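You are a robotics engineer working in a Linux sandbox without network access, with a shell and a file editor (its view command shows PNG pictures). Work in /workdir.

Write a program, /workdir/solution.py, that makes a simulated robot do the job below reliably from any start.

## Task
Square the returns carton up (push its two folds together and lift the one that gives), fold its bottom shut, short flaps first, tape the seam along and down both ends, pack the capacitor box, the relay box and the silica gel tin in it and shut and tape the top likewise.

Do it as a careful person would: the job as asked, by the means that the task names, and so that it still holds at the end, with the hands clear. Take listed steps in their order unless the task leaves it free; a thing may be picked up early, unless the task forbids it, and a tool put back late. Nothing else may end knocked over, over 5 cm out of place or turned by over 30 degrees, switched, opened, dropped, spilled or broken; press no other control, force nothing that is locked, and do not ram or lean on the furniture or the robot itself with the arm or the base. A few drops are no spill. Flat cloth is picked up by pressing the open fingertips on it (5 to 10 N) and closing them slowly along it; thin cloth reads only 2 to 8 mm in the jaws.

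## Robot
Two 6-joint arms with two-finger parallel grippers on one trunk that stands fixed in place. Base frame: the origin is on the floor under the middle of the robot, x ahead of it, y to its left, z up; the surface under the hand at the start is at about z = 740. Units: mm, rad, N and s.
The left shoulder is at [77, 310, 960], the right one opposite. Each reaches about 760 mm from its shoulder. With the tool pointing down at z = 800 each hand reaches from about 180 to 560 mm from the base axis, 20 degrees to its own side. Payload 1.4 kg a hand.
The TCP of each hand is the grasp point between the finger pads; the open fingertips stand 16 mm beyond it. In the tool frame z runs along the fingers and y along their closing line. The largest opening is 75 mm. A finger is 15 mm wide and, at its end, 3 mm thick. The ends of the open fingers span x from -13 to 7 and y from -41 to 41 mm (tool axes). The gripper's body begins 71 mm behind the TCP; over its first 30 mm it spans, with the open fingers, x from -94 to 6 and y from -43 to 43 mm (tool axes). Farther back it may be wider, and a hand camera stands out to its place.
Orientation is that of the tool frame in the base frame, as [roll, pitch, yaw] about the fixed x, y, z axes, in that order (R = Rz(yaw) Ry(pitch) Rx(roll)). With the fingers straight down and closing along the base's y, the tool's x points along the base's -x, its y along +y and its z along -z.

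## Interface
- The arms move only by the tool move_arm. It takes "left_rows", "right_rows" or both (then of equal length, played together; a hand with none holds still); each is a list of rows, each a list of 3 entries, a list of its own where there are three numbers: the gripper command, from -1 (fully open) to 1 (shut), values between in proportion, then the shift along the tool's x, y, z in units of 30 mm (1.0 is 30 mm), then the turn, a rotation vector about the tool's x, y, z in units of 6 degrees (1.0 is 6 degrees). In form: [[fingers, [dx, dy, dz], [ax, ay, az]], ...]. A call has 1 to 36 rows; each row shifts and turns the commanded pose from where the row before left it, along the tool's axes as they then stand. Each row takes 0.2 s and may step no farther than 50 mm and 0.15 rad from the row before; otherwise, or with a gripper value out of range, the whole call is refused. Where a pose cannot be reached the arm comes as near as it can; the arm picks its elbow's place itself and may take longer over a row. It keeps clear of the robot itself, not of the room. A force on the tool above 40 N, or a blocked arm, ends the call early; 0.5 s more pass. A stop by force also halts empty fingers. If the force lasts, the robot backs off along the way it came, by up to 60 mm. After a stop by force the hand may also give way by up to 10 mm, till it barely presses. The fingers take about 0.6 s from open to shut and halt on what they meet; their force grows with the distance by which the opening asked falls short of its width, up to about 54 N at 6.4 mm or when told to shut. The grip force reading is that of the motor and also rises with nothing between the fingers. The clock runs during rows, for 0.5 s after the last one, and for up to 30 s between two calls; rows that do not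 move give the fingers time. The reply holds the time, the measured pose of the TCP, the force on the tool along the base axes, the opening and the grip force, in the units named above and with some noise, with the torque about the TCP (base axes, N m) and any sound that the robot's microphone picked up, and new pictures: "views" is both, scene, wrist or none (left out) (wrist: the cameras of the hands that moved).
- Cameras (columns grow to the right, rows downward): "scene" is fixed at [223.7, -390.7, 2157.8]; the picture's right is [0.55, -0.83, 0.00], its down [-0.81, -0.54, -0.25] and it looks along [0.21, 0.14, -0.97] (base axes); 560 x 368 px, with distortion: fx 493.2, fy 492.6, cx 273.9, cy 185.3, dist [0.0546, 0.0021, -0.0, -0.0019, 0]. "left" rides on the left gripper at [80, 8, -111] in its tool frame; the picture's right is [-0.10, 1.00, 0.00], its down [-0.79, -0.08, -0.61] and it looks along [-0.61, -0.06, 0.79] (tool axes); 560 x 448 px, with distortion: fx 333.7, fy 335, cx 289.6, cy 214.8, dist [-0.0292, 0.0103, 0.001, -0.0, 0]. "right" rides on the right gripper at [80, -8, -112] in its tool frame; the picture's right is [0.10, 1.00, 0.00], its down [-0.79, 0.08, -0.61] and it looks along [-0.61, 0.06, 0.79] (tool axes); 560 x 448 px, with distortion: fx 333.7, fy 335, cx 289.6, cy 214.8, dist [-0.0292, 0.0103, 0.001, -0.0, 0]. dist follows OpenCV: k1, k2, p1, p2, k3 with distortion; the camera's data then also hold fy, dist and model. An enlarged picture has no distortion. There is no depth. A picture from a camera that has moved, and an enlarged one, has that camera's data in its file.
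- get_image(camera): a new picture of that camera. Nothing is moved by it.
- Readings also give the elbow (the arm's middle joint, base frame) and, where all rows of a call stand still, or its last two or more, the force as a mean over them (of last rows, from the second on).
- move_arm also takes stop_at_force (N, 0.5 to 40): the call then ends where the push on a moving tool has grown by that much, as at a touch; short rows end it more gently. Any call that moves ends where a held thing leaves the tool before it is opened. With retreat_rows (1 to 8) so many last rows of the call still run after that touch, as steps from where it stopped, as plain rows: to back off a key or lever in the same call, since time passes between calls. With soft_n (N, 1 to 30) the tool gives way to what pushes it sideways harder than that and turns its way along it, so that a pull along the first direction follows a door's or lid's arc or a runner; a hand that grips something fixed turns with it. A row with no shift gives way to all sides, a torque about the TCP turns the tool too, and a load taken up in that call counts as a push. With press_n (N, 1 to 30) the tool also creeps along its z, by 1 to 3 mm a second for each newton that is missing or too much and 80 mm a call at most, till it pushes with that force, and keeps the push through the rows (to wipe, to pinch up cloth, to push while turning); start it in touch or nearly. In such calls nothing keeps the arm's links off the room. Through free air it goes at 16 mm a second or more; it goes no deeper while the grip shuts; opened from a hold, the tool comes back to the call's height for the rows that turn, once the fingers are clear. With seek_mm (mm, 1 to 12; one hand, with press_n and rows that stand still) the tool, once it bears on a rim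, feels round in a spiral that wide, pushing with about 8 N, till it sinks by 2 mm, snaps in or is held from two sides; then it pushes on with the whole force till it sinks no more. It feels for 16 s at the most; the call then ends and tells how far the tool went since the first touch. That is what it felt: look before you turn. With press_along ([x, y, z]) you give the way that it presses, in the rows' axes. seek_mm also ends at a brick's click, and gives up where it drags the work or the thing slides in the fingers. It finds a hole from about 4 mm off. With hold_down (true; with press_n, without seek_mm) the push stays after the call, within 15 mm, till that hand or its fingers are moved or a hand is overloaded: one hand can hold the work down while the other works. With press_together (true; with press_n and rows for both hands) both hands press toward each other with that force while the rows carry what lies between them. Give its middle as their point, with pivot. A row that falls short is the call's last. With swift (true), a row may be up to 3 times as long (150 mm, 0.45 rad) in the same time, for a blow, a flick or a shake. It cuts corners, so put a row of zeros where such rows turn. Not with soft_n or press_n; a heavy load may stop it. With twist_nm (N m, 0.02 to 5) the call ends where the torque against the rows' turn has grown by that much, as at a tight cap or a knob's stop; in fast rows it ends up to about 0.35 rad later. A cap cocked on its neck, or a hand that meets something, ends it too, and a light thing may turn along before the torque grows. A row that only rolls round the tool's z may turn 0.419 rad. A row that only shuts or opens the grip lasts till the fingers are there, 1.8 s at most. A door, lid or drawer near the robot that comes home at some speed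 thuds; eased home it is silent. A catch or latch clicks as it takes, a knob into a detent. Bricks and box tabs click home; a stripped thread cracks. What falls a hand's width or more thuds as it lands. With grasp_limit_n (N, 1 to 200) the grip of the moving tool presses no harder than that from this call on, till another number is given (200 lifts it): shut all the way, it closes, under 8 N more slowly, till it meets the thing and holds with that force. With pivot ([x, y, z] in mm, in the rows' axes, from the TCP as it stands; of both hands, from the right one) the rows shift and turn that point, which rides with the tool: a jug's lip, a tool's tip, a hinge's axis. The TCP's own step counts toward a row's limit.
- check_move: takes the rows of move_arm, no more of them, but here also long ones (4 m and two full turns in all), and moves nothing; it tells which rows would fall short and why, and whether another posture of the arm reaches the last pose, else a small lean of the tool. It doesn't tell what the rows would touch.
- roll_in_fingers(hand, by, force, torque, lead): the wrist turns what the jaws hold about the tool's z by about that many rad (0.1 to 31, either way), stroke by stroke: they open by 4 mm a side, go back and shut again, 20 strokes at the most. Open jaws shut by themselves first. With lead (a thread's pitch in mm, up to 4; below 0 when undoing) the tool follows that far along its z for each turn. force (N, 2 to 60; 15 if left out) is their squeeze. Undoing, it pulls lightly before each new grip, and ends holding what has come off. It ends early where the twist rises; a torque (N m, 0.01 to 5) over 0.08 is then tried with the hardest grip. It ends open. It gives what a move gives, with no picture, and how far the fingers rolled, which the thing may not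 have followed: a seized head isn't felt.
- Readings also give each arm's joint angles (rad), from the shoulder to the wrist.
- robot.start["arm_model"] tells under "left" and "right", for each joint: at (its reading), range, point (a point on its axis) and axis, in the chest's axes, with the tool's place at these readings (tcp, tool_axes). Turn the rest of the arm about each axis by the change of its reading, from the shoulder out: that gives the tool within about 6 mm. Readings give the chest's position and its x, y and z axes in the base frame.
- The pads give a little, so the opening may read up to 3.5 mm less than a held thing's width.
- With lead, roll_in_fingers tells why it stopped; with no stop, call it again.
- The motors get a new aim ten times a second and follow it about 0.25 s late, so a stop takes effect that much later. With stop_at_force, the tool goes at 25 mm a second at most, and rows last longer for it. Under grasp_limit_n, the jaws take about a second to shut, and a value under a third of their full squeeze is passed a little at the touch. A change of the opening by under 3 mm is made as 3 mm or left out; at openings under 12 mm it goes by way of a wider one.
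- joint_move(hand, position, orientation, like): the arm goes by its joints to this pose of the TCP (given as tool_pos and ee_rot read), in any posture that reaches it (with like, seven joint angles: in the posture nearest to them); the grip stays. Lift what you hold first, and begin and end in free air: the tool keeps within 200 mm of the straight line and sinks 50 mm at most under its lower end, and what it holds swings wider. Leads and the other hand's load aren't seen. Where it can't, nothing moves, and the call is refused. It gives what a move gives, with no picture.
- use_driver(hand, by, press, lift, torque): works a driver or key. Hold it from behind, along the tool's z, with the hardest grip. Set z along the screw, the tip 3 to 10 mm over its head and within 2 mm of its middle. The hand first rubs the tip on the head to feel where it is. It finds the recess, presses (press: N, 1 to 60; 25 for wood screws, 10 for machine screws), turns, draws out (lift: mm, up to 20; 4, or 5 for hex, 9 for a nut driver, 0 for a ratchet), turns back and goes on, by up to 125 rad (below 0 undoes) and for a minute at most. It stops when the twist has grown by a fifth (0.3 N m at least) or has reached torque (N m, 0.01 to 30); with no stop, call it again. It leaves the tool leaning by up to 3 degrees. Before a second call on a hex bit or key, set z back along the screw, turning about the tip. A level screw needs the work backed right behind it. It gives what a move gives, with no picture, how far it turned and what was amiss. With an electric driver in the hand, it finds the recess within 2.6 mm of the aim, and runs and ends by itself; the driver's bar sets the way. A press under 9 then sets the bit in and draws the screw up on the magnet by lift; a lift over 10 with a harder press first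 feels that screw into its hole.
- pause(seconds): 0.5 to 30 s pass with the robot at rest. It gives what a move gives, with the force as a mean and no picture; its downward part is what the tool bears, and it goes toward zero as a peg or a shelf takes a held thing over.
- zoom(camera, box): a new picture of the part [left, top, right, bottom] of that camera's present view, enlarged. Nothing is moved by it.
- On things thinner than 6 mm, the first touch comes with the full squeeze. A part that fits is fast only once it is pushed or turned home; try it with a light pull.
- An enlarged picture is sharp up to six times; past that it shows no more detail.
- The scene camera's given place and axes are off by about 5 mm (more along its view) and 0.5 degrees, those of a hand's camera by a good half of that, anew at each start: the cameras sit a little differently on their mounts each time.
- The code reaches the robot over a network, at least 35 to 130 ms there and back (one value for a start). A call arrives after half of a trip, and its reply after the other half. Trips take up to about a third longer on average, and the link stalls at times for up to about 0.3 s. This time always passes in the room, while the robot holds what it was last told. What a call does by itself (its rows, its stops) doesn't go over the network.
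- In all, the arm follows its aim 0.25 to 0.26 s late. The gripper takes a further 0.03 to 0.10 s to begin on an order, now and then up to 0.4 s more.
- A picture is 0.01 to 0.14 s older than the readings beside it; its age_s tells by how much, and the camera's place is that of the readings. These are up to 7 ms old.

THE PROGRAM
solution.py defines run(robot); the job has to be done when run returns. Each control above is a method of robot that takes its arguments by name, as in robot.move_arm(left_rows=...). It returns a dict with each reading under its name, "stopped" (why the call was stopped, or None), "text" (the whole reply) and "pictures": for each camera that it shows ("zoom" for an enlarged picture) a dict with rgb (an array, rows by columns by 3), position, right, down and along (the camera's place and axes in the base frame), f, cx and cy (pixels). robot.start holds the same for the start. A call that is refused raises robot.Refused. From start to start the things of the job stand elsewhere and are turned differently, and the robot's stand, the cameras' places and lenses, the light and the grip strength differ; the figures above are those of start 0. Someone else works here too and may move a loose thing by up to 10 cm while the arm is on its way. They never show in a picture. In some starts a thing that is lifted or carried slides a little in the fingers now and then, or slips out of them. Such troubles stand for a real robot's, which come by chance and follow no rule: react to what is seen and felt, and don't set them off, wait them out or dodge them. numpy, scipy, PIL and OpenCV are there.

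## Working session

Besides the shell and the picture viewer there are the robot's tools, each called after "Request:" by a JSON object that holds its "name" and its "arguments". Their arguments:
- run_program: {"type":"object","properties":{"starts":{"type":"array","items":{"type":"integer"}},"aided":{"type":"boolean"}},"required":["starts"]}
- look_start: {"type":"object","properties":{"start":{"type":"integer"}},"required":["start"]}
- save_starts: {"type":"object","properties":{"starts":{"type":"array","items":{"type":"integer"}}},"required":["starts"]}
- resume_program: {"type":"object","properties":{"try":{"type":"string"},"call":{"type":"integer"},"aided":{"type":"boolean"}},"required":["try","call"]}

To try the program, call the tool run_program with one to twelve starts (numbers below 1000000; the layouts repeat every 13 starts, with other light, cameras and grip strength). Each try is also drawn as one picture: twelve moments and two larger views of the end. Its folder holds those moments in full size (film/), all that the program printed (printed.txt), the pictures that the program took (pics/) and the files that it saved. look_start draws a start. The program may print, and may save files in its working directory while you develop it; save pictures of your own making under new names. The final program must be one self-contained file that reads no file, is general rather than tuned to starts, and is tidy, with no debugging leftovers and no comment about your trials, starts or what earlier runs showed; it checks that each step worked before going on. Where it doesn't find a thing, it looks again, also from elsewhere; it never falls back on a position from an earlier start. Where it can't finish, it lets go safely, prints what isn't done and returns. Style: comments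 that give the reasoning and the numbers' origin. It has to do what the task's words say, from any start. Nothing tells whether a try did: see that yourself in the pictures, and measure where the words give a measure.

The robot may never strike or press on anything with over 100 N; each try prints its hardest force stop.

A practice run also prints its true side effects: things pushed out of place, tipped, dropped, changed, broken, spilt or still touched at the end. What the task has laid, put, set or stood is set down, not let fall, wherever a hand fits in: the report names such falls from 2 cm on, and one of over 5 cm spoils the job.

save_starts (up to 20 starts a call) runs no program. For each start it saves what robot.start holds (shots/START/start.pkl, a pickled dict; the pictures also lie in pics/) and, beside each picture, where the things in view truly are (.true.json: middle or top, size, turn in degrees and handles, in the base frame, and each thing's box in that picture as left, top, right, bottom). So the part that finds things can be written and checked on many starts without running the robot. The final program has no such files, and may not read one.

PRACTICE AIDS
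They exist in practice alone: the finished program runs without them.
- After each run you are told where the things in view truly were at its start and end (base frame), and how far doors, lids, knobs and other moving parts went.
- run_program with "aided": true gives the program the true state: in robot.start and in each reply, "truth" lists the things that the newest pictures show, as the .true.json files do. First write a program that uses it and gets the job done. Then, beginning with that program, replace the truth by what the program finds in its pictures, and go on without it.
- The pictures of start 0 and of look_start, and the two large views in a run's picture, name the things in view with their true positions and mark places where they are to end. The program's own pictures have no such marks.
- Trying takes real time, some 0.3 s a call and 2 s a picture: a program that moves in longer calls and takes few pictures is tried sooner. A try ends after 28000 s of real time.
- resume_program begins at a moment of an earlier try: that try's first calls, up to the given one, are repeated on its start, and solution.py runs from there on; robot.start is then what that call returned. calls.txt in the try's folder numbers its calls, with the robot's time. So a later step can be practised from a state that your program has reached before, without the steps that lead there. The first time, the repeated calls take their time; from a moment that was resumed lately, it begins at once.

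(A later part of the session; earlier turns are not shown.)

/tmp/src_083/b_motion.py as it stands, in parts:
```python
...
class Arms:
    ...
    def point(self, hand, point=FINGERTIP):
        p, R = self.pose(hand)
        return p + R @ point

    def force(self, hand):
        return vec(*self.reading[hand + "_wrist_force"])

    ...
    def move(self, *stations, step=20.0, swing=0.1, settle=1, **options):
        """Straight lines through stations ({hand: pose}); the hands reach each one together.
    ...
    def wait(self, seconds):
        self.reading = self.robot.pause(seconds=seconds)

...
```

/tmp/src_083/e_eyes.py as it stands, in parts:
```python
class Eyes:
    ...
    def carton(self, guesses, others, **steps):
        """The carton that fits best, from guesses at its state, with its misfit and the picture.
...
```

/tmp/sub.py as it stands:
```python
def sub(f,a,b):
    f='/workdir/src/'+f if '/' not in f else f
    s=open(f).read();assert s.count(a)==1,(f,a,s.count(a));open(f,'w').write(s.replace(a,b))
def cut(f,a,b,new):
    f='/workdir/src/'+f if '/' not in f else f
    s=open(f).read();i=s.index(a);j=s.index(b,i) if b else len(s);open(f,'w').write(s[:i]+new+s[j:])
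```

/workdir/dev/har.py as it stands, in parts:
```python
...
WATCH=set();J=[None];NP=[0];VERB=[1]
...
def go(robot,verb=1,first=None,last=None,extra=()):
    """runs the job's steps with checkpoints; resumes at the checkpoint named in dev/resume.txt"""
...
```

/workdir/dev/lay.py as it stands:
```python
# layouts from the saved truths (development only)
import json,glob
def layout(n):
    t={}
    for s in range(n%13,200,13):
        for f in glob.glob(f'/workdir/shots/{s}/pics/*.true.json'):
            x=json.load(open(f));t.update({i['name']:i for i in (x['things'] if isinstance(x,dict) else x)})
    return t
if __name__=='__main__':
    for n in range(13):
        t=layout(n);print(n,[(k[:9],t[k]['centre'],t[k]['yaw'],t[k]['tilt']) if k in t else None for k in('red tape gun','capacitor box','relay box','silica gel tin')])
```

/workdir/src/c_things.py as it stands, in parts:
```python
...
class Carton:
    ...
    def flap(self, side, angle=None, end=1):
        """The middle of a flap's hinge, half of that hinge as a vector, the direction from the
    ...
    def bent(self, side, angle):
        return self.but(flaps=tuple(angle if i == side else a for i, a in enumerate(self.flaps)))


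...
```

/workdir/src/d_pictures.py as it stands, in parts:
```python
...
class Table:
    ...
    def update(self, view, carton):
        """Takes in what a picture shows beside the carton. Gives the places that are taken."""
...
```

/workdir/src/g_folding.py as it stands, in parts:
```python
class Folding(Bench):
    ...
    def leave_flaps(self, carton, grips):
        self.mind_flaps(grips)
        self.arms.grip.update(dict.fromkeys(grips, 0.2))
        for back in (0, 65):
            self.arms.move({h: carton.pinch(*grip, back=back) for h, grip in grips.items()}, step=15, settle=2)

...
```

```bash
cd /workdir; tail -n +216 src/g_folding.py
```

```text
        print("   grip", hand, grip, room)
        self.eyes.make_way(np.array([c.outline() for c in way]), self.boxes(), [OTHER[hand]])
        self.take_flaps({hand: (*grip, -15)})
        # Carried a little high, the lower edge slides without catching on the mat.
        poses = [c.pinch(*grip) for c in (*way[1:], way[-1])]
        self.arms.move(*[{hand: (p + up * Z, R)} for (p, R), up in zip(poses, (3, 8, 12, 12, 12, 12, 10, 6, 0))], step=15)
        self.carton = way[-1].but(pitch=90, flaps=OPEN)
        self.leave_flaps(way[-1], {hand: grip})
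        self.look(lying, skew=8)
        self.expect(self.carton.pitch > 45, "the carton did not stand up")

    def place_for_folding(self):
        if self.carton.under == OPEN and not any(self.carton.flaps[1::2]):
            self.true_up()
        else:
            self.bring(FOLD_SPOTS)

    def fingertip_on(self, hand, carton, side, alongs, stages):
        """Chooses how a fingertip pushes a flap, 62 mm from its hinge and preferably at the first of some
        places along it. Gives the poses for that: by the flap's angle, the tip's distance outside it, its
        lift and its force."""
        def pose(stance, angle, off, up=0.0, force=0.0):
            heading, lean, tilt, along = stance
            hinge, half, out, normal = carton.flap(side, angle)
            return tip(hand, down(carton.yaw + heading, lean, tilt),
                       hinge + 62 * out - off * normal + np.multiply.outer(along, unit(half)) + up * Z, force * normal if force else None)

        options = vec(*itertools.product(range(-120, 106, 15), range(-3, 79, 9), range(-36, 37, 9), alongs))
        rooms = np.min([self.arms.room(hand, *pose(options.T, *stage), self.others() + carton.bent(side, stage[0]).boxes(), 1,
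                                       self.arms.balls(OTHER[hand])) for stage in stages], 0)
        # The flat side of a finger holds on the board, whereas its narrow edge slips.
        edgewise, _, square = np.abs(carton.flap(side, stages[1][0])[3] @ pose(options.T, 0, 0)[1]).T
        best = np.argmax(np.minimum(rooms, 12) - 8 * edgewise + 6 * square - 0.1 * np.abs(options[:, 3] - alongs[0]))
        print("   grip", hand, side, options[best], rooms[best].round(), edgewise[best].round(2), square[best].round(2))
        return functools.partial(pose, options[best])

    def flare(self):
        """Standing the carton up leaves the far flap leaning in, and a few degrees of that block the short
        flaps. The right hand holds the near flap, and the left fingertip pushes the far one out."""
        arms, carton = self.arms, self.carton
        grips = list(itertools.product([NEAR], (0, 25, 50), range(-45, 46, 15), (1, -1), (0, -8)))
        rooms = self.pinch_rooms("right", grips, [(carton, 60), (carton, 0)])
        grip = grips[np.argmax(np.minimum(rooms, 15) - np.abs(grips) @ vec(0, 0.02, 0.03, 0, 0.3))]
        self.eyes.make_way(carton.outline(), self.boxes(), ["left"])
        self.take_flaps({"right": grip})
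        p, R = carton.pinch(*grip)
        pose = self.fingertip_on("left", carton, FAR, (40, 55, 25), ((0, -38, 48), (0, -38), (0, -13), (-26, -13)))

        def poses(angle, off, up=0.0, force=0.0):
            return {"left": pose(angle, off, up, -force), "right": place("right", R, 0 * Z, p, -force * carton.v - 2 * Z)}

        arms.travel({"left": pose(0, -38, 48)}, self.boxes(), {"left": 1})
        self.expect(arms.move(poses(0, -38), poses(0, -3), poses(-13, -3, 0, 4), poses(-26, -3, 0, 6), step=8, settle=8), "a finger met a flap's edge")
        arms.move(poses(-5, -3), poses(0, -38), poses(0, -38, 48), step=12)
        self.leave_flaps(carton, {"right": grip})
        self.carton = carton.bent(FAR, -2)
        self.look(skew=5)

    def fold_short_flaps(self):
        """A fingertip on each short flap pushes it in beyond square, so that it stays nearly shut.
        Pushing off the middle, toward the sharp corners, squares a skewed carton on the way."""
        if self.carton.flaps == OPEN:
            self.place_for_folding()
            self.flare()
        self.place_for_folding()
        arms, carton = self.arms, self.carton
        # Over the goods there is room for 115 degrees: the flap's edge then comes down to 64 mm.
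        farthest = 115 if carton.under == SHUT else 125
        aside = np.clip(0.7 * (90 - carton.skew), -19, 19)

        @functools.cache
        def state(angle):
            return carton.but(skew=np.interp(angle, (0, 25), (carton.skew, 90))).bent(LEFT, angle).bent(RIGHT, angle)

        def pose(hand, stance, angle, off=3.0):
            heading, tilt, slant = stance
            hinge, half, out, normal = state(angle).flap(LEFT if hand == "left" else RIGHT)
            R = turn(carton.v, -SIDE[hand] * slant * DEG) @ turn(carton.u, tilt * DEG) @ down(carton.yaw - heading * SIDE[hand])
            return tip(hand, R, hinge + 66 * out - off * normal + aside * unit(half))

        def stance(hand, headings, slants, stages):
            other_half = box(carton.at(200 * SIDE[hand], 0, 300), (400, 600, 600), carton.frame)
            return vec(*arms.easiest(hand, itertools.product(headings, (10, 20, 0, 30), slants),
                                     lambda stance: [pose(hand, stance, *stage) for stage in stages],
                                     self.others() + state(farthest).boxes() + [other_half], 1, 12))

        # Squeezed from end to end, the sleeve shears unless the fingertips hold on the flaps, as only
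        # their flat sides do. From 55 degrees on the flaps brace it, and the hands turn to fit in it.
        first = {h: stance(h, (0, 15), (30, 40, 20), ((0, 45), (0,), (30,), (55,))) for h in HANDS}
        last = {h: stance(h, (60, 75, 90, 45, 105, 30), (20, 10, 30, 40), ((65, 30), (90,), (farthest,))) for h in HANDS}

        def poses(angle, off=3.0, turned=1.0):
            return {h: pose(h, first[h] + turned * (last[h] - first[h]), angle, off) for h in HANDS}

        print("   grip", first, last, [round(arms.least_room(h, [poses(a, 3, np.interp(a, (55, 95), (0, 1)))[h] for a in range(0, farthest + 1, 5)], self.others() + state(farthest).boxes(), 1)) for h in HANDS])
        arms.travel(poses(0, 45, 0), self.boxes(), dict(left=1, right=1))
        self.expect(self.still_there(), "the carton has been moved")
        way = [poses(angle, turned=np.interp(angle, (55, 95), (0, 1))) for angle in np.linspace(0, farthest, 14)]
        self.expect(arms.move(*way, step=7), "a short flap is blocked")
        arms.wait(20)
        arms.move(*[poses(angle) for angle in np.linspace(farthest, 65, 5)], poses(65, 30), step=12)
        self.carton = state(75)
        self.read_flaps(LEFT, RIGHT)
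        self.expect(min(self.carton.flaps[1::2]) > 45, "a short flap stands open")
        self.carton = self.carton.bent(LEFT, 75).bent(RIGHT, 75)

    def fold_long_flap(self, side):
        """The left hand takes a long flap by its corner, with the fingers along it, and bends it in. For the
        first one, the right hand holds the short flaps down meanwhile, or their edges would block it.
        From 62 degrees on the lower jaw would meet the wall, and a push no longer slides the light carton.
        So the right fingertip takes over and holds the flap flat; let go, it rests at about 50 degrees."""
        if self.trial:
            self.read_flaps(side)
        if self.carton.flaps[side] > 44:
            return
        self.bring(FOLD_SPOTS)
        arms, carton, s = self.arms, self.carton, 1 if side == FAR else -1
        grip, held = (side, 103 * s, -74 * s, -s), carton.bent(LEFT, 88).bent(RIGHT, 88).bent(side, 62)

        def bend(*angles):
            way = [{"left": carton.bent(side, max(angle, carton.flaps[side])).pinch(*grip)} for angle in angles]
            self.expect(arms.move(*way, step=12), "a long flap is blocked")

        def back_of_fingers(heading, height):
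            # Leaning by 39 degrees, the fingers' sloping backs lie level across both flaps.
            R = down(carton.yaw + heading, 39, 0, 180)
            return place("right", R, vec(-53, 0, -25), carton.at(0, -38, carton.top() - 6 + height))

        self.take_flaps({"left": grip})
        if side == FAR and carton.flaps[FAR] < 25:
            swept = [carton.bent(FAR, angle).flap_box(FAR) for angle in (0, 16, 32, 48)]
            heading = arms.easiest("right", range(92, 50, -6), lambda o: [back_of_fingers(o, up) for up in (48, -12)],
                                   self.others() + swept, 1, 15)
            arms.travel({"right": back_of_fingers(heading, 48)}, self.boxes(), {"right": 1})
            arms.move({"right": back_of_fingers(heading, -12)}, step=7)
            bend(*range(0, 49, 8))
            arms.move({"right": back_of_fingers(heading, 45)}, step=10)
        else:
            bend(*range(0, 49, 8))
        bend(55, 62)
        self.carton = held.bent(side, 27)
        pose = self.fingertip_on("right", held, side, (-25 * s, -5 * s), ((62, 40), (62, 13), (90, 13), (90, 13, 60)))
        arms.travel({"right": pose(62, 40)}, self.others() + held.boxes(), {"right": 1})
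        # The fingertip has to bear the flap before the jaws leave it, or they would drag the carton along.
        arms.move({"right": pose(62, 3)}, {"right": pose(64, 1, force=6)}, step=6, settle=2)
        self.leave_flaps(held.bent(side, 58), {"left": grip})
        arms.move(*[{"right": pose(angle, 1, force=force)} for angle, force in ((72, 6), (81, 6), (90, 8))], step=5, settle=2)
        arms.wait(12)
        arms.move({"right": pose(70, 3)}, {"right": pose(50, 30)}, step=10)
        self.carton = held.bent(side, 52)
        self.read_flaps(side)
        self.expect(self.carton.flaps[side] > 44 - self.trial, "a long flap stands open")

    def tip_over(self):
        """Lifts the carton between two fingertips, which press its end walls toward the open end.
        Its weight swings that end toward the robot and up. Upside down, it is taken off the middle
        of those walls, so as to fall the right way; it then hangs some 30 degrees short of upright.
        It is set on its lowest edge and rolled down flat."""
        arms, before = self.arms, self.carton
        after = self.free_spot(before.but(pitch=90))
        aside = 18 if before.pitch < 0 else 4
        start, end = (c.middle + c.axes @ vec(aside / np.tan(c.skew * DEG), aside, 34) for c in (before, after))
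        end, edge = end - 6 * Z, after.at(0, -89, -6)
        rolling = [edge + turn(after.u, back * DEG) @ (end - edge) for back in np.linspace(14 + 1.8 * aside, 0, 5)]
        clear = 12 + np.linalg.norm((before.outline() - start) @ np.c_[before.v, Z], axis=-1).max()
        first, last = (vec(x, y, TABLE_Z + clear) for x, y, _ in (start, rolling[0]))
        way = [*((first + t * (last - first), t) for t in np.linspace(0, 1, 5)), *((where, 1) for where in rolling)]
        stages = [(start, 0, 24), (start, 0, 0), *((where, t, 0) for where, t in way[::2]), (end, 1, 0), (end, 1, 28)]

        def frame(t):
            return turn(Z, t * (after.yaw - before.yaw) * DEG) @ before.frame

        def pose(hand, stance, where, t, out, force=0.0):
            heading, slant, by, at_last = stance
            R = frame(t) @ turn(X, (at_last + (1 - t) * by) * DEG) @ turn(Y, -SIDE[hand] * slant * DEG) @ down(90 + heading)
            inward = SIDE[hand] * frame(t)[:, 0]
            return tip(hand, R, where - (124 + out) * inward, force * inward if force else None)

        def room(hand, options, where, t, out):
            boxes = self.others() + (before.boxes() if where is start else [box(where, (248, 400, 400), frame(t))])
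            return arms.room(hand, *pose(hand, options.T, where, t, out), boxes, 1)

        # The flat side of a finger holds best on the board, and the more the wrists turn along, the less the tips have to slip.
        options = vec(*itertools.product(range(0, 360, 20), (26, 38, 50), (0, 30, 60, 90), range(-30, 46, 15)))
        headings, slants, turns, _ = options.T
        worth = 0.05 * (np.minimum(turns, 60 - before.pitch) - np.abs(wrap(headings, 180))) - 0.02 * slants
        stances = {h: options[np.argmax(np.min([room(h, options, *stage) for stage in stages], 0).clip(max=12) + worth)] for h in HANDS}
        print("   grip", stances, [min(room(h, stances[h][None], *stage)[0] for stage in stages).round() for h in HANDS])

        def poses(*stage):
            return {h: pose(h, stances[h], *stage) for h in HANDS}

        arms.travel(poses(*stages[0]), self.boxes(), dict(left=1, right=1))
        self.expect(self.still_there(), "the carton has been moved")
        arms.move(poses(start, 0, 4), poses(start, 0, 0, 8), step=6, settle=3)
        self.expect(self.both_bear(dict(left=before.u, right=-before.u), 7), "the fingertips missed the carton")
        arms.move(*[poses(*stage, 0, 8) for stage in way[:5]], step=10, swing=0.07, settle=3)
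        arms.move(*[poses(*stage, 0, 8) for stage in way[5:]], step=8, settle=2)
        arms.move(poses(end, 1, 10), poses(*stages[-1]), step=5)
        self.carton = after

    def turn_over(self):
        if self.carton.flaps == SHUT:
            self.carton = self.carton.but(pitch=-90, flaps=OPEN, under=SHUT)
        for _ in range(4):
            pitch = pitch_of(self.look(), self.carton)
            if pitch != self.carton.pitch:
                self.carton = self.carton.but(pitch=pitch)
                self.look()
            if pitch == 90:
                return
            self.bring(FOLD_SPOTS)
            self.tip_over()
        raise Trouble("the carton did not turn over")
```

```bash
cd /workdir; cat src/h_taping.py src/i_packing.py
```

```text
class Taping(Bench):
    """Handles the tape gun."""

    def take_gun(self, grasp):
        arms = self.arms
        arms.travel({"right": self.gun.pose(grasp, 70)}, self.boxes(), {"right": -0.6})
        view = self.eyes.from_hand("right")
        # The camera looks along the gun at a slant, so that its height has to be fitted too.
        gun, misfit = fit_outline(view, red_mask(view), self.gun, dict(x=4, y=4, yaw=2, up=3))
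        self.expect(misfit < 0.45 and np.linalg.norm(gun.centre - self.gun.centre) < 45, "the tape gun is not where it was")
        self.gun = gun = gun.moved(up=np.clip(gun.centre[2] - TABLE_Z - 31, -2, 8))
        self.gun_home = self.gun_home or gun
        arms.move({"right": gun.pose(grasp, 50)}, step=15)
        self.expect(arms.move({"right": gun.pose(grasp, 10)}, step=5, stop_at_force=14) or MOCK, "a finger came down on the tape gun")
        arms.move({"right": gun.pose(grasp)}, step=5)
        arms.fingers({"right": 1}, 4, grasp_limit_n=200)
        self.held["right"], arms.load["right"] = (gun, grasp), grasp.balls()
        arms.move({"right": gun.pose(grasp, 28)}, step=8)
        self.mind_gun()

    def mind_gun(self):
        self.expect(17 < self.arms.width("right") < 27, "the tape gun is not in the hand")  # its handle is 21 mm thick

    def put_gun(self, gun, grasp):
        arms = self.arms
        arms.move({"right": gun.pose(grasp, -3)}, step=5)
        arms.fingers({"right": -0.6})
        del self.held["right"]
        arms.load["right"], self.gun = NOTHING, gun
        arms.move({"right": gun.pose(grasp, 70)})

    def carry_gun(self, goal):
        """Moves the gun to a goal, lying on its side and just clear of the table. Where one grasp
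        does not reach all the way, as after a slip, the gun is set down and taken anew."""
        options = vec(*itertools.product(range(-45, 46, 15), (-1, 1), range(-20, 21, 10)))
        grasps = [Grasp(*option) for option in options]
        for _ in range(5):
            gun = self.gun
            if np.linalg.norm(goal.centre - gun.centre) < 25 and abs(wrap(goal.yaw - gun.yaw)) < 10:
                return
            way = gun.way_to(goal)
            rooms = [self.arms.room("right", *stack(place.pose(grasp, up) for grasp in grasps), self.table.tall + self.carton.boxes()
                                    + place.boxes()[:2], -0.6) for place in way for up in (0, 70)]
            rooms = np.minimum.accumulate(rooms)[1::2].clip(max=12)
            # The hand's camera sees the gun best when the fingers lean toward its head.
            worth = (rooms > 0) * np.arange(len(way))[:, None] * 10 + rooms - np.abs(options - vec(25, -1, 0)) @ vec(0.05, 1, 0.2)
            last, best = np.unravel_index(worth.argmax(), worth.shape)
            print("   grip", options[best], last, rooms[last, best])
            self.expect(last, "the tape gun is out of reach")
            self.take_gun(grasps[best])
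            self.arms.move(*[{"right": place.pose(grasps[best], 28)} for place in self.gun.way_to(way[last])], step=15)
            self.mind_gun()
            self.put_gun(way[last], grasps[best])

    def return_gun(self):
        home = self.gun_home
        self.carry_gun(home)
        self.find_gun()
        print("      home", home.centre, home.yaw, self.gun.centre, self.gun.yaw)
        self.expect(np.linalg.norm(home.centre - self.gun.centre) < 32 and abs(wrap(home.yaw - self.gun.yaw)) < 15,
                    "the tape gun is not back in its place")

    def tape(self):
        """The left hand presses the long flaps shut, astride the seam, while the right one tapes."""
        arms = self.arms
        self.bring(TAPE_SPOTS)
        self.carry_gun(GUN_READY)
        carton = self.carton

        def astride(lean):
            return [tip("left", down(carton.yaw - 90, lean), carton.at(-35, 0, carton.top() + height), -force * Z)
                    for height, force in ((85, 0), (45, 0), (20, 6), (5, 16), (2, 20))]

        above, *pressing = astride(arms.easiest("left", (44, 50, 56, 62), astride, [], -1, 5))
        arms.travel({"left": above}, self.boxes(), {"left": -1})
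        self.expect(self.still_there(), "the carton has been moved")
        arms.move(*[{"left": pose} for pose in pressing[:-1]], step=6)
        arms.grip["left"] = -0.25  # nearer to the seam, the fingertips have more leverage
        arms.move({"left": pressing[-1]}, step=3, settle=2)
        height = arms.point("left")[2] - TABLE_Z - carton.top()
        self.expect(MOCK or -8 < height < 17 and self.still_there(), "the flaps do not go flat")
        self.take_gun(TAPING)
        # A strip that has gone astray is covered by the next, laid a little to one side.
        self.roll_tape(carton.but(flaps=SHUT), (0, 6, -6)[self.trial % 3], 0.5 * self.trial)
        self.carton = carton.but(flaps=SHUT)
        seam = seam_taped(self.look(), self.carton).mean()
        tails = [self.eyes.tail(hand, self.carton, self.boxes()) for hand in HANDS]
        print("      taped", seam, tails)
        # A full tail is 60 mm long. Those of the top run into those of the bottom.
        if not MOCK and (seam < 0.95 or min(tails) < (90 if carton.under == SHUT else 50)):
            self.carton = self.carton.but(flaps=carton.flaps)
            raise Trouble("the tape does not cover the seam and both ends")

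    def roll_tape(self, carton, aside, harder):
        """Draws the roller up the right end, along the seam and down the left end. Places are those
        of the roller's axis, from the middle of the carton's top: it has a radius of 12 mm."""
        arms = self.arms
        roller, top = TAPING.in_tool(Gun.ROLLER), carton.at(0, 0, carton.top())
        weights = (TAPING.in_tool(vec(15, -8, 0)), 4), (vec(-44, 0, -70), 4)  # the gun and the hand
        error = vec(0, 0, 0)  # where the roller is read to be, less where it is on the carton
        trim = vec(0, 0, 0)  # what the command needs beyond that

        def pose(u, height, swing, force=0 * X):
            R = carton.frame @ turn(Y, -swing * DEG) @ np.c_[-Z, X, -Y] @ TAPING.axes
            return place("right", R, roller, top + carton.frame @ (vec(u, 0, height) + error + trim), carton.frame @ force, weights)

        def read():
            return (arms.point("right", roller) - top) @ carton.frame

        def go(*stations, step=8):
            """Gives by how much the roller falls short of the last station."""
            arms.move(*[{"right": pose(*station)} for station in stations], step=step, settle=2)
            self.mind_gun()
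            u, height = stations[-1][:2]
            short = vec(u, 0, height) + error - read()
            print("      ", np.round(stations[-1][:3]), "short", short.round(), "F", (arms.force("right") @ carton.frame + 4.5 * Z).round(), "trim", trim.round(), "err", error.round(), arms.sounds.count("rip"))
            return short

        def roll(normal, newtons, *stations, pull=1.2):
            """Along one face. The soft wrist trails and strays, which is made up for as it goes."""
            for station in stations:
                short = go((*station, -newtons * normal + pull * np.cross(normal, Y)))
                self.expect(MOCK or abs(short @ normal) < 28 and np.abs(short).max() < 40, "the roller has lost its way on the carton")
                trim[:] = np.clip(trim + vec(0.5, 0.8, 0.5) * (short - normal * (normal @ short)), -25, 25)
                error[:] -= 0.7 * normal * (normal @ short) * (not MOCK)

        def beside(lean):
            return [tip("left", down(carton.yaw - 90, lean, -30), carton.at(-75, 66, carton.top() + height), -force * Z)
                    for height, force in ((55, 0), (10, 5), (0, 17))]

        pressing = beside(arms.easiest("left", (38, 45, 52, 59), beside, [], 1, 5))
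        arms.travel({"right": pose(172, -62, -8)}, self.others() + carton.boxes())
        short = go((172, -64, -8))
        error[1] = aside - short[1] - self.eyes.off_seam(carton, arms.point("right", roller))
        self.expect(abs(error[1]) < 30, "the tape gun has turned in the fingers")
        trim += short
        free = trim.copy()
        go((146, -64, -8))
        # The tape sticks from some 4 N on, and is then heard to rip off the roll.
        # Much more than that would push the carton from under the left hand.
        for newtons in vec(4.7, 5.7, 6.7) + harder:
            roll(X, newtons, (136, -64, -8), (136, -62, -8), pull=0)
            arms.sounds = []
            roll(X, newtons, (136, -50, -8), (136, -38, -8), (136, -26, -8))
            if "rip" in arms.sounds or MOCK:
                break
        roll(X, newtons, (136, -14, -8), (136, -3, -8))
        trim[::2] = free[::2]
        go((134, 8, -6, -3 * X), (126, 20, -3, -1.5 * X), (110, 22, 0, -1.2 * X))
        roll(Z, 3, (110, 12, 2))
        roll(Z, 5, (110, 12, 2), *[(u, 12, 8) for u in (90, 68, 46, 25)])
        roll(Z, 5, (25, 12, 8), pull=-0.5)
        # The tape now holds the flaps, and the left hand can leave the seam. Should the carton
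        # shift meanwhile, the roller goes with it.
        before = read()
        arms.move({"left": arms.shifted("left", 70 * Z)}, step=10)
        arms.fingers({"left": 1})
        arms.move(*[{"left": pose} for pose in pressing], step=10, settle=2)
        error[:2] += (read() - before)[:2]
        roll(Z, 5, *[(u, 12, np.interp(u, (-112, 0), (52, 12))) for u in (0, -25, -50, -72, -94, -112)])
        # The roller drops off the far edge when its axis is 4 to 14 mm beyond, which tells where that edge is.
        for u in range(-126, -190, -9):
            edge = read()[0]
            if go((u, 12, 52, -5 * Z - 1.2 * X))[2] > 9:
                break
        error[0], trim[::2] = edge + 129, free[::2]
        go((-150, -6, 52, -1.2 * Z), (-142, -8, 52, -1.2 * Z))
        roll(-X, 4.4 + harder, *[(-136, height, 52) for height in (-8, -10, -22, -34)])
        roll(-X, 5.2 + harder, *[(-136, height, 52) for height in (-46, -58, -66)])
        # Drawn away by some 10 cm, the tape snaps.
        trim[:] = free
        go((-170, -58, 45), (-215, -25, 32), (-205, 50, 22), step=12)
        arms.move({"left": pressing[0]}, step=10)
        self.eyes.make_way(carton.outline(), self.others() + carton.boxes(), ["left"])
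        go((-120, 75, 22), (40, 70, 12), (190, 45, 12), step=25)
        arms.travel({"right": self.gun.pose(TAPING, 28)}, self.others() + carton.boxes())
        self.mind_gun()
        self.put_gun(self.gun, TAPING)


class Packing(Bench):
    """Packs the goods. The right hand reaches into the carton; the left one passes it what lies too far."""
    # Places (u, v) on the carton's floor that the hand can reach between the upright flaps.
    SLOTS = {"capacitor box": (-42, -29), "relay box": (-42, 40), "silica gel tin": (58, -12)}
    LEANS = (0, 10, 20, 30, 40)

    def hold_rooms(self, hand, goods, holds, boxes):
        """The room for each hold (columns) on each of some goods (rows), on it and above it."""
        p, R = stack(good.pose(hold) for good in goods for hold in holds)
        rooms = [self.arms.room(hand, p + by, R, boxes, -1) for by in (0 * Z, 50 * Z, R @ vec(20, 0, -75))]
        return np.min(rooms, 0).reshape(len(goods), len(holds))

    def best_hold(self, hand, good, lean, boxes):
        """The best hold with this lean, and its worth: the room, less a share for being askew.
        Jaws that are up to 24 degrees off a box's sides still pull it straight as they shut."""
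        headings = range(0, 360, 15) if good.round else [way + off for way in (0, 180) for off in (0, -12, 12, -24, 24)]
        holds = list(itertools.product(headings, [lean], (0, -10, 10, -20, 20)))
        askew = [0.35 * abs(side) + 0.3 * abs(wrap(heading, 180)) * (not good.round) for heading, _, side in holds]
        worth = np.minimum(self.hold_rooms(hand, [good], holds, boxes)[0], 15) - askew
        return worth.max(), holds[worth.argmax()]

    def slot(self, name):
        """The places that a good passes on its way down into the carton, where it ends in its slot."""
        carton, (u, v), height = self.carton, self.SLOTS[name], Good.SIZES[name][2]
        return [Good(name, carton.at(u, share * v, 8 + height + up), carton.yaw + 90)
                for up, share in ((215, 0), (170, 0), (125, 0), (80, 0), (60, 1), (0, 1))]

    def find_good(self, name):
        """Looks for a good with the scene camera, and where that fails, with the left hand's."""
        self.goods[name] = None
        self.eyes.make_way(grid(np.arange(260, 740, 40), np.arange(-80, 400, 40)), self.boxes())
        self.goods[name] = self.spot_good(self.eyes.view(), name)
        for x, y in ((480, 120), (630, 120), (630, 280), (480, 280), (330, 200), (340, 40), (560, -10)):
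            if self.goods[name]:
                return
            spot = vec(x, y, TABLE_Z + 6 + Good.SIZES[name][2])
            good, score = match_rim(self.eyes.peer("left", spot, Z, self.boxes(), 210), Good(name, spot, 0), 110, 2.0, 88)
            self.goods[name] = good if score > 0.55 else None
        self.expect(self.goods[name], "the %s is not to be found" % name)

    def take_good(self, hand, name, hold):
        arms, guess = self.arms, self.goods[name]
        p, R = guess.pose(hold)
        arms.travel({hand: (p + R @ vec(20, 0, -75), R)}, self.boxes(), {hand: -1})
        seen, score = match_rim(self.eyes.from_hand(hand), guess, 45, 1.8, 12, True)
        x, y, _ = seen.top - guess.top
        good = self.goods[name] = guess.moved(x, y, 0 if guess.round else wrap(seen.yaw - guess.yaw, 180))
        self.expect(score > 0.22 and np.hypot(x, y) < 35 and abs(good.yaw - guess.yaw) < 15, "the %s is not where it was" % name)
        arms.move({hand: good.pose(hold, 38)}, step=12)
        # The lower fingertip feels for what the good stands on; both then shut some 12 mm above that.
        tilt = 41 * abs(np.sin(hold[2] * DEG))
        height = arms.land(hand, 75) - tilt - (good.top[2] - good.size[2])
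        self.expect(MOCK or height < 24, "a finger came down on the %s" % name)
        arms.move({hand: arms.shifted(hand, (5 + max(12 - tilt, 0)) * Z)}, step=5)
        arms.fingers({hand: 1}, 7, grasp_limit_n=12)  # no harder than is good for a light box
        self.held[hand], arms.load[hand] = (good, hold), good.balls(hold)
        arms.move({hand: arms.shifted(hand, 55 * Z)}, step=8)
        self.mind_good(hand)

    def mind_good(self, hand):
        good = self.held[hand][0]
        self.expect(MOCK or abs(self.arms.width(hand) + 1 - good.size[1]) < 5, "the %s is not in the hand" % good.name)

    def put_good(self, hand, good, hold, away):
        """Lowers a good until it stands, and lets go. `away` is where the hand goes from there."""
        arms = self.arms
        self.mind_good(hand)
        arms.move({hand: good.pose(hold, 25)}, step=10)
        arms.land(hand, 55)
        self.expect(MOCK or arms.pose(hand)[0][2] - good.pose(hold)[0][2] < 22, "the %s came down on something" % good.name)
        self.mind_good(hand)
        arms.fingers({hand: 1 - (good.size[1] + 10) / 37.5})
        del self.held[hand]
        arms.load[hand] = NOTHING
        arms.move({hand: arms.shifted(hand, 30 * Z)}, *[{hand: pose} for pose in away], step=15)

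    def pass_on(self, name, lean, boxes):
        """The left hand sets a good where the right one can take it with this lean."""
        good = self.goods[name]
        places = [Good(name, vec(x, y, TABLE_Z + 4 + good.size[2]), yaw) for x in range(300, 481, 30) for y in range(-40, 141, 30)
                  for yaw in ([0] if good.round else range(0, 180, 30)) if x > self.table.near + 35]
        gaps = np.array([box_gaps((place.top + place.rim()[0] - 20 * Z, 0), boxes).min() for place in places])
        places = [place for place, gap in zip(places, gaps) if gap > 30]
        self.expect(places, "there is no place to pass the %s on" % name)
        headings = range(0, 360, 45 if good.round else 180)
        taking = self.hold_rooms("right", places, [(heading, lean, 0) for heading in headings], boxes).max(1)
        # On the bare mat a good stands straighter than on the edge of the board.
        bare = np.array([self.table.gap(place.top + place.rim()[0]).min() > 0 for place in places])
        plans = []
        for own in (*self.LEANS, -15):
            worth, hold = self.best_hold("left", good, own, boxes)
            # A good that comes down tilted by 12 degrees turns flat in the jaws.
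            holds = [(heading, own - tilt, 0) for tilt in (0, 12) for heading in headings]
            putting = self.hold_rooms("left", places, holds, boxes).clip(max=18) - [0.4 * (own - lean) for _, lean, _ in holds]
            scores = np.minimum(np.minimum(putting.max(1), taking), 18) + 4 * bare
            best = scores.argmax()
            plans.append((min(worth + 6, scores[best]) + 0.2 * worth - 0.03 * abs(own), hold, places[best], holds[putting[best].argmax()]))
        worth, hold, place, put = max(plans, key=lambda plan: plan[0])
        print("   grip", round(worth), hold, place.top, place.yaw, put)
        self.take_good("left", name, hold)
        self.arms.travel({"left": place.pose(put, 55)}, self.boxes(), step=25)
        self.put_good("left", place, put, [place.pose(put, 70)])
        self.goods[name] = place

    def pack(self, name):
        arms = self.arms
        self.look()
        self.bring(FOLD_SPOTS)
        if self.trial or not self.goods[name]:
            self.find_good(name)
        way = self.slot(name)
        holds = list(itertools.product((0, 180), range(10, 36, 5), (0, -6, 6, -12, 12)))
        rooms = arms.room("right", *stack(good.pose(hold) for good in way for hold in holds), self.carton.well(), -0.6).reshape(len(way), -1)
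        # Brushing a flap from the inside does no harm, but coming down on its edge does.
        worth = np.minimum(rooms[:4].min(0), 20) + np.minimum(rooms[4:].min(0), 6) - np.abs(holds) @ vec(0, 0.05, 0.3)
        hold = holds[worth.argmax()]
        print("   grip", hold, rooms[:, worth.argmax()])
        good, self.goods[name] = self.goods[name], None
        boxes, self.goods[name] = self.boxes(), good
        if self.best_hold("right", good, hold[1], boxes)[0] < 8:
            self.pass_on(name, hold[1], boxes)
        taking = self.best_hold("right", self.goods[name], hold[1], boxes)[1]
        self.eyes.make_way(np.vstack([self.goods[name].top + 120 * CIRCLE, self.carton.rim()]), self.boxes(), ["left"])
        self.take_good("right", name, taking)
        arms.travel({"right": way[0].pose(hold)}, self.boxes(), step=25)
        self.mind_good("right")
        self.expect(self.still_there(), "the carton has been moved")
        self.expect(arms.move(*[{"right": good.pose(hold)} for good in way[1:4]], step=10, stop_at_force=12) or MOCK, "the hand met a flap's edge")
        arms.move({"right": way[4].pose(hold)}, step=6)
        self.put_good("right", way[5], hold, [good.pose(hold) for good in way[4::-1]])
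        del self.goods[name]
```

```bash
cd /workdir; cat dev/v.sh dev/ov.sh; cat > solution.py <<'E'
import sys; sys.path.insert(0,'/workdir/dev')
from har import *
def run(robot):
    WATCH.update(['twist','flare','fold_short_flaps','bend','fold_long_flap','tape','tip_over','put_good','take_good']);go(robot,last=6)
E
```

```text
#!/bin/bash
# v.sh RUN_startS FROMSTEP TOSTEP [exclude]: compact log
awk -v a=$2 -v b=$3 '/^== /{s=$2} s>=a&&s<=b' /workdir/runs/$1/out.txt | grep -vE "fit v|back_off|slide:|^ck |^resumed${4:+|$4}" | sed -E 's/np.float64//g; s/ +/ /g; s/\[ /[/g; s/\.( |\])/\1/g; s/array//g' | cut -c1-150
#!/bin/bash
for d in runs/$1_start*; do echo "--- ${d#runs/} L$(( ${d##*start} % 13 ))"; grep -E '^==|Trying|FAILED|GAVE|DONE' $d/out.txt | awk '/^==/{s=$2;next} {print s": "$0}' | sed 's/Trying to [^:]*: //' | uniq -c | cut -c5-120; done
```

Request:
{"name": "resume_program", "arguments": {"try": "085_start88", "call": 121, "aided": true}}

```text
start 88: the program ran to its end; ended at 520 s after 92 calls; force stops 0; side effects: none; picture: runs/087_start88/film.png
truly, at the start (base frame, mm): returns carton middle [425.0, -95.0, 742.0], turned -68.0 degrees; capacitor box middle [579.0, 131.0, 769.0], turned 138.0 degrees; returns carton inside top [383.0, -112.0, 828.0], turned -68.0 degrees; relay box middle [448.0, 200.0, 766.0], turned -92.0 degrees; silica gel tin middle [369.0, 128.0, 771.0], turned -112.0 degrees; returns carton left bottom flap middle [328.0, -96.0, 749.0], turned to 0.0 degrees (shut 90.0, open 0.0); returns carton front bottom flap middle [337.0, -130.0, 742.0], turned to 0.0 degrees (shut 90.0, open 0.0); returns carton left wall middle [412.0, -63.0, 749.0], turned to 2.0 degrees (shut 90.0, open 0.0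); returns carton back bottom flap middle [400.0, -288.0, 752.0], turned to 0.0 degrees (shut 90.0, open 0.0); returns carton back wall middle [487.0, -253.0, 752.0], turned to 178.0 degrees (shut 90.0, open 0.0); returns carton left top flap middle [495.0, -30.0, 749.0], turned to 0.0 degrees (shut 90.0, open 0.0); returns carton front top flap middle [512.0, -61.0, 742.0], turned to 0.0 degrees (shut 90.0, open 0.0); returns carton back top flap middle [574.0, -219.0, 752.0], turned to 0.0 degrees (shut 90.0, open 0.0); returns board middle [446.0, 200.0, 744.0], turned -92.0 degrees
truly, at the end (base frame, mm): returns carton middle [360.0, -194.0, 876.0], turned -85.0 degrees; capacitor box middle [579.0, 131.0, 769.0], turned 138.0 degrees; returns carton inside top [446.0, -186.0, 921.0], turned -85.0 degrees; relay box middle [448.0, 200.0, 766.0], turned -92.0 degrees; silica gel tin middle [369.0, 128.0, 771.0], turned -112.0 degrees; returns carton right bottom flap middle [454.0, -265.0, 925.0], turned to 87.3 degrees (shut 90.0, open 0.0); returns carton right wall middle [458.0, -308.0, 876.0], turned to 89.4 degrees (shut 90.0, open 0.0); returns carton front bottom flap middle [394.0, -191.0, 954.0], turned to 51.2 degrees (shut 90.0, open 0.0); returns carton back bottom flap middle [504.0, -183.0, 959.0], turned to 42.9 degrees (shut 90.0, open 0.0); returns carton right top flap middle [457.0, -309.0, 787.0], turned to -0.0 degrees (shut 90.0, open 0.0); returns board middle [446.0, 200.0, 744.0], turned -92.0 degrees; returns carton left wall middle [436.0, -66.0, 876.0], turned to 89.4 degrees (shut 90.0, open 0.0); returns carton back wall middle [533.0, -180.0, 876.0], turned to 90.6 degrees (shut 90.0, open 0.0); returns carton left bottom flap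 middle [439.0, -109.0, 925.0], turned to 87.8 degrees (shut 90.0, open 0.0); red tape gun middle [499.0, -525.0, 769.0], turned -14.0 degrees; returns carton front top flap middle [361.0, -194.0, 783.0], turned to 1.3 degrees (shut 90.0, open 0.0)
truly, parts that move: returns carton left bottom flap turns from 90 (shut) to 0 (open) degrees: 0 at the start, 0 to 97.8 on the way, 87.8 at the end; returns carton front bottom flap turns from 90 (shut) to 0 (open) degrees: 0 at the start, -3.6 to 87.5 on the way, 51.2 at the end; returns carton left wall turns from 90 (shut) to 0 (open) degrees: 2 at the start, 2 to 89.8 on the way, 89.4 at the end; returns carton back bottom flap turns from 90 (shut) to 0 (open) degrees: 0 at the start, -1.5 to 80.8 on the way, 42.9 at the end; returns carton back wall turns from 90 (shut) to 0 (open) degrees: 178 at the start, 90.2 to 178 on the way, 90.6 at the end; returns carton left top flap turns from 90 (shut) to 0 (open) degrees: 0 at the start, 0 to 0.7 on the way, 0.6 at the end; returns carton front top flap turns from 90 (shut) to 0 (open) degrees: 0 at the start, -0.1 to 3.5 on the way, 1.3 at the end; returns carton back top flap turns from 90 (shut) to 0 (open) degrees: 0 at the start, -1.3 to 1.8 on the way, 0.7 at the end
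```

```bash
cd /workdir; dev/v.sh 087_start88 0 6
```

```text
== 5 fold the bottom's far flap call=121 t=316 real=0 cpu=0
 take_flaps:124 t=324 | l [532 -108 989] e=[-2 1 0] F=[-2 1 0] w=56.4
 take_flaps:125 t=327 | l [533 -109 988] e=[-1 1 -1] F=[-3 2 0] w=2.7
 fold_long_flap:350 t=339 | r [431 -139 915] e=[3 0 4] F=[1 0 4]
 T [364 -206 876] y5 t90 mid=[451 -201] LBF=97 LW=88 RBF=100
 bend:337 t=343 | l [483 -114 966] e=[-3 0 -2] F=[1 2 1] w=2.7
 T KBF=48 [362 -207 877] y5 t89 mid=[449 -203] LBF=98 LW=88 RBF=101
 fold_long_flap:352 t=345 | r [428 -138 968] e=[1 1 0] F=[0 0 -1]
 T KBF=48 [362 -207 877] y5 t89 mid=[449 -203] LBF=85 LW=88 RBF=89
 bend:337 t=347 | l [474 -116 957] e=[-3 -1 0] F=[0 0 2] w=2.7
 T KBF=62 [361 -208 876] y5 t88 mid=[448 -204] LBF=87 LW=88 RBF=89
 grip right 2 [-90 -3 18 -25] 30.0 0.04 0.69
 fold_long_flap:360 t=354 | r [489 -226 951] e=[10 5 4] F=[3 1 4]
 T KBF=63 [360 -208 877] y5 t89 mid=[447 -204] LBF=87 LW=88 RBF=89
 leave_flaps:140 t=356 | l [478 -114 959] e=[-1 1 -1] F=[0 0 0] w=29.6
 leave_flaps:140 t=358 | l [457 -54 967] e=[-1 0 -3] F=[2 -1 -1] w=29.6
 fold_long_flap:362 t=360 | r [502 -226 935] e=[25 7 16] F=[2 0 9]
 T KBF=61 [352 -208 876] y4 t90 mid=[439 -205] LBF=87 LW=88 RBF=89
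 fold_long_flap:364 t=375 | r [517 -223 989] e=[1 1 -1] F=[-2 1 -1]
 T KBF=35 [330 -206 876] y3 t90 mid=[417 -205] LBF=83 LW=88 RBF=89
 look t=381 C(422,-206,y3,p90,s87)
 T KBF=35 [330 -206 876] y3 t90 mid=[417 -205] LBF=83 LW=88
 folded 2 1.8 34
Trying to fold the bottom's far flap: a long flap stands open.
 let_go:41 t=384 | l [390 211 1035] e=[2 -1 -1] F=[0 1 0] w=44.5
 look t=388 C(422,-206,y3,p90,s87)
 T KBF=35 [330 -206 876] y3 t90 mid=[417 -205] LBF=83 LW=88
 look t=392 C(422,-205,y3,p90,s87)
 T KBF=35 [330 -206 876] y3 t90 mid=[417 -205] LBF=83 LW=88 RBF=89
 folded 2 1.9 34
 shove C(450,-190,y5,p90,s87) -> C(450,-190,y5,p90,s87) [(([-124., 0., 151]), ([0.8, 0 , -0.6])), (([124., 0., 151]), ([-0.7, 0.4, -0.6]))]
 look t=415 C(450,-192,y7,p90,s87)
 T KBF=34 [359 -197 876] y6 t90 mid=[446 -191] LBF=83 LW=88 RBF=89
 take_flaps:124 t=424 | l [492 -103 977] e=[-1 0 -2] F=[-1 1 1] w=56.8
 take_flaps:125 t=426 | l [492 -103 976] e=[-1 0 -3] F=[-1 0 0] w=2.7
 bend:337 t=429 | l [480 -104 967] e=[0 1 -2] F=[2 -1 0] w=2.7
 T KBF=50 [362 -195 876] y6 t89 mid=[449 -189] LBF=85 LW=88 RBF=89
 bend:337 t=431 | l [472 -106 955] e=[0 0 -1] F=[1 1 2] w=2.7
 T KBF=63 [361 -195 876] y6 t88 mid=[448 -189] LBF=87 LW=88 RBF=89
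 grip right 2 [-90 -3 18 -25] 30.0 0.04 0.69
 fold_long_flap:360 t=441 | r [485 -217 951] e=[10 4 5] F=[1 0 1]
 T KBF=63 [359 -195 876] y6 t89 mid=[446 -189] LBF=87 LW=88 RBF=89
 leave_flaps:140 t=442 | l [474 -104 957] e=[0 1 -3] F=[-1 0 -1] w=29.6
 leave_flaps:140 t=444 | l [453 -45 966] e=[1 0 -4] F=[1 -1 -1] w=29.6
 fold_long_flap:362 t=447 | r [489 -218 930] e=[17 6 11] F=[0 0 9]
 T KBF=80 [353 -194 876] y5 t90 mid=[440 -190] LBF=89 LW=88 RBF=90
 fold_long_flap:364 t=462 | r [513 -213 989] e=[0 0 -1] F=[-2 0 -1]
 T KBF=47 [342 -191 876] y3 t90 mid=[429 -190] LBF=85 LW=88 RBF=89
 look t=468 C(434,-190,y4,p90,s87)
 T KBF=47 [342 -191 876] y3 t90 mid=[429 -190] LBF=85 LW=88
 folded 2 1.9 46
== 6 fold the bottom's near flap call=191 t=468 real=252 cpu=18
 take_flaps:124 t=476 | l [342 -104 989] e=[0 1 0] F=[-1 2 -1] w=56.8
 take_flaps:125 t=479 | l [342 -105 989] e=[0 0 0] F=[1 0 0] w=2.7
 bend:337 t=483 | l [392 -103 976] e=[4 -1 7] F=[-1 1 4] w=2.7
 T KBF=43 [353 -195 881] y3 t90 mid=[440 -191] FBF=41 LBF=87 LW=90 RBF=87
 bend:337 t=485 | l [401 -103 965] e=[4 -1 9] F=[0 -1 6] w=2.7
 T KBF=43 [352 -196 881] y3 t90 mid=[439 -192] FBF=55 LBF=88 LW=90 RBF=88
 grip right 0 [-30 24 18 25] 38.0 0.0 1.0
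 fold_long_flap:360 t=493 | r [409 -213 956] e=[5 3 4] F=[-2 -1 5]
 T KBF=43 [358 -196 878] y5 t90 mid=[445 -189] FBF=57 LBF=88 LW=89 RBF=87
 leave_flaps:140 t=494 | l [397 -101 957] e=[2 0 -3] F=[0 -1 -2] w=29.6
 leave_flaps:140 t=496 | l [407 -39 967] e=[1 -1 -2] F=[0 0 -1] w=29.6
 fold_long_flap:362 t=499 | r [420 -213 929] e=[17 4 9] F=[0 0 6]
 T KBF=43 [362 -194 876] y5 t90 mid=[449 -187] FBF=87 LBF=90 LW=89 RBF=90
 fold_long_flap:364 t=514 | r [378 -214 988] e=[1 0 -1] F=[-2 -1 -2]
 T KBF=43 [360 -194 876] y5 t90 mid=[447 -187] FBF=51 LBF=88 LW=89 RBF=87
 look t=519 C(453,-187,y6,p90,s87)
 T KBF=43 [360 -194 876] y5 t90 mid=[447 -187] FBF=51 LBF=88 LW=89 RBF=87
 folded 0 2.7 58
END t=519
 T end KBF=43 cap[579 131 769]y138t7 [360 -194 876] y5 t90 mid=[447 -187] FBF=51 LBF=88 LW=89 rel[448 200 766]y-92t0 RBF=87 sil[369 128 771]y-112t0
```

```bash
cd /workdir; python3 - <<'E'
import sys; sys.path.insert(0,'dev')
from sub import *
f='g_folding.py'
sub(f,'''        places along it. Gives the poses for that: by the flap's angle, the tip's distance outside it, its
        lift and its force."""
        def pose(stance, angle, off, up=0.0, force=0.0):''','''        places along it. Gives the poses for that: by the flap's angle, the tip's distance outside it, its
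        lift and its force."""
        def pose(stance, angle, off, up=0.0, force=0.0, lever=62.0):''')
sub(f,"hinge + 62 * out - off * normal + np.multiply","hinge + lever * out - off * normal + np.multiply")
cut(f,'''        # The fingertip has to bear the flap before the jaws leave it''','''        self.carton = held.bent(side, 52)''','''        hinge, _, _, inward = carton.flap(side, 0)
        lever = 68.0

        def push(*angles):
            """The tip tends to slip toward the hinge, where it has no leverage, so its aim is moved to make up for that."""
            nonlocal lever
            for angle in angles:
                arms.move({"right": pose(angle, 1, force=6.5, lever=lever)}, step=5)
                lever += np.clip(0.7 * (66 - np.linalg.norm(np.cross(arms.point("right") - hinge, carton.u))), -6, 6)

        # The fingertip has to bear the flap before the jaws leave it, or they would drag the carton along.
        arms.move({"right": pose(62, 3, lever=lever)}, step=6)
        push(63, 64)
        self.leave_flaps(held.bent(side, 58), {"left": grip})
        push(70, 78, 86, 91, 91)
        arms.wait(12)
        p, R = arms.pose("right")
        arms.move(*[{"right": (p + up * Z - out * inward, R)} for up, out in ((0, 0), (25, 4), (70, 25))], step=10)
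''')
E
sed -i "s/'fold_long_flap',/'fold_long_flap','push',/" solution.py; sed -n '/def fold_long_flap/,/def tip_over/p' src/g_folding.py | tail -30
```

```text
            arms.move({"right": back_of_fingers(heading, 45)}, step=10)
        else:
            bend(*range(0, 49, 8))
        bend(55, 62)
        self.carton = held.bent(side, 27)
        pose = self.fingertip_on("right", held, side, (-25 * s, -5 * s), ((62, 40), (62, 13), (90, 13), (90, 13, 60)))
        arms.travel({"right": pose(62, 40)}, self.others() + held.boxes(), {"right": 1})
        hinge, _, _, inward = carton.flap(side, 0)
        lever = 68.0

        def push(*angles):
            """The tip tends to slip toward the hinge, where it has no leverage, so its aim is moved to make up for that."""
            nonlocal lever
            for angle in angles:
                arms.move({"right": pose(angle, 1, force=6.5, lever=lever)}, step=5)
                lever += np.clip(0.7 * (66 - np.linalg.norm(np.cross(arms.point("right") - hinge, carton.u))), -6, 6)

        # The fingertip has to bear the flap before the jaws leave it, or they would drag the carton along.
        arms.move({"right": pose(62, 3, lever=lever)}, step=6)
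        push(63, 64)
        self.leave_flaps(held.bent(side, 58), {"left": grip})
        push(70, 78, 86, 91, 91)
        arms.wait(12)
        p, R = arms.pose("right")
        arms.move(*[{"right": (p + up * Z - out * inward, R)} for up, out in ((0, 0), (25, 4), (70, 25))], step=10)
        self.carton = held.bent(side, 52)
        self.read_flaps(side)
        self.expect(self.carton.flaps[side] > 44 - self.trial, "a long flap stands open")

    def tip_over(self):
```

Request:
{"name": "resume_program", "arguments": {"try": "085_start88", "call": 121, "aided": true}}

```text
start 88: the program ran to its end; ended at 446 s after 72 calls; force stops 0; side effects: none; picture: runs/088_start88/film.png
truly, at the start (base frame, mm): returns carton middle [425.0, -95.0, 742.0], turned -68.0 degrees; capacitor box middle [579.0, 131.0, 769.0], turned 138.0 degrees; returns carton inside top [383.0, -112.0, 828.0], turned -68.0 degrees; relay box middle [448.0, 200.0, 766.0], turned -92.0 degrees; silica gel tin middle [369.0, 128.0, 771.0], turned -112.0 degrees; returns carton left bottom flap middle [328.0, -96.0, 749.0], turned to 0.0 degrees (shut 90.0, open 0.0); returns carton front bottom flap middle [337.0, -130.0, 742.0], turned to 0.0 degrees (shut 90.0, open 0.0); returns carton left wall middle [412.0, -63.0, 749.0], turned to 2.0 degrees (shut 90.0, open 0.0); returns carton back bottom flap middle [400.0, -288.0, 752.0], turned to 0.0 degrees (shut 90.0, open 0.0); returns carton back wall middle [487.0, -253.0, 752.0], turned to 178.0 degrees (shut 90.0, open 0.0); returns carton left top flap middle [495.0, -30.0, 749.0], turned to 0.0 degrees (shut 90.0, open 0.0); returns carton front top flap middle [512.0, -61.0, 742.0], turned to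 0.0 degrees (shut 90.0, open 0.0); returns carton back top flap middle [574.0, -219.0, 752.0], turned to 0.0 degrees (shut 90.0, open 0.0); returns board middle [446.0, 200.0, 744.0], turned -92.0 degrees
truly, at the end (base frame, mm): returns carton middle [354.0, -211.0, 876.0], turned -84.0 degrees; capacitor box middle [579.0, 131.0, 769.0], turned 138.0 degrees; returns carton inside top [441.0, -202.0, 921.0], turned -84.0 degrees; relay box middle [448.0, 200.0, 766.0], turned -92.0 degrees; silica gel tin middle [369.0, 128.0, 771.0], turned -112.0 degrees; returns carton right bottom flap middle [449.0, -282.0, 925.0], turned to 87.5 degrees (shut 90.0, open 0.0); returns carton right wall middle [453.0, -325.0, 876.0], turned to 89.0 degrees (shut 90.0, open 0.0); returns carton front bottom flap middle [387.0, -208.0, 955.0], turned to 50.0 degrees (shut 90.0, open 0.0); returns carton back bottom flap middle [500.0, -199.0, 960.0], turned to 40.2 degrees (shut 90.0, open 0.0); returns carton right top flap middle [453.0, -325.0, 787.0], turned to -0.0 degrees (shut 90.0, open 0.0); returns board middle [446.0, 200.0, 744.0], turned -92.0 degrees; returns carton back wall middle [527.0, -197.0, 876.0], turned to 91.0 degrees (shut 90.0, open 0.0); returns carton left bottom flap middle [432.0, -126.0, 925.0], turned to 88.0 degrees (shut 90.0, open 0.0); returns carton front top flap middle [356.0, -211.0, 783.0], turned to 2.2 degrees (shut 90.0, open 0.0); red tape gun middle [499.0, -525.0, 769.0], turned -14.0 degrees; returns carton left wall middle [429.0, -83.0, 876.0], turned to 89.0 degrees (shut 90.0, open 0.0)
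truly, parts that move: returns carton left bottom flap turns from 90 (shut) to 0 (open) degrees: 0 at the start, 0 to 98.2 on the way, 88 at the end; returns carton front bottom flap turns from 90 (shut) to 0 (open) degrees: 0 at the start, -3.6 to 85.8 on the way, 50 at the end; returns carton left wall turns from 90 (shut) to 0 (open) degrees: 2 at the start, 2 to 89.9 on the way, 89 at the end; returns carton back bottom flap turns from 90 (shut) to 0 (open) degrees: 0 at the start, -1.5 to 77.6 on the way, 40.2 at the end; returns carton back wall turns from 90 (shut) to 0 (open) degrees: 178 at the start, 90.1 to 178 on the way, 91 at the end; returns carton left top flap turns from 90 (shut) to 0 (open) degrees: 0 at the start, 0 to 0.7 on the way, 0.6 at the end; returns carton front top flap turns from 90 (shut) to 0 (open) degrees: 0 at the start, 0 to 6.6 on the way, 2.2 at the end; returns carton back top flap turns from 90 (shut) to 0 (open) degrees: 0 at the start, -1.3 to 2.5 on the way, 0.7 at the end
```

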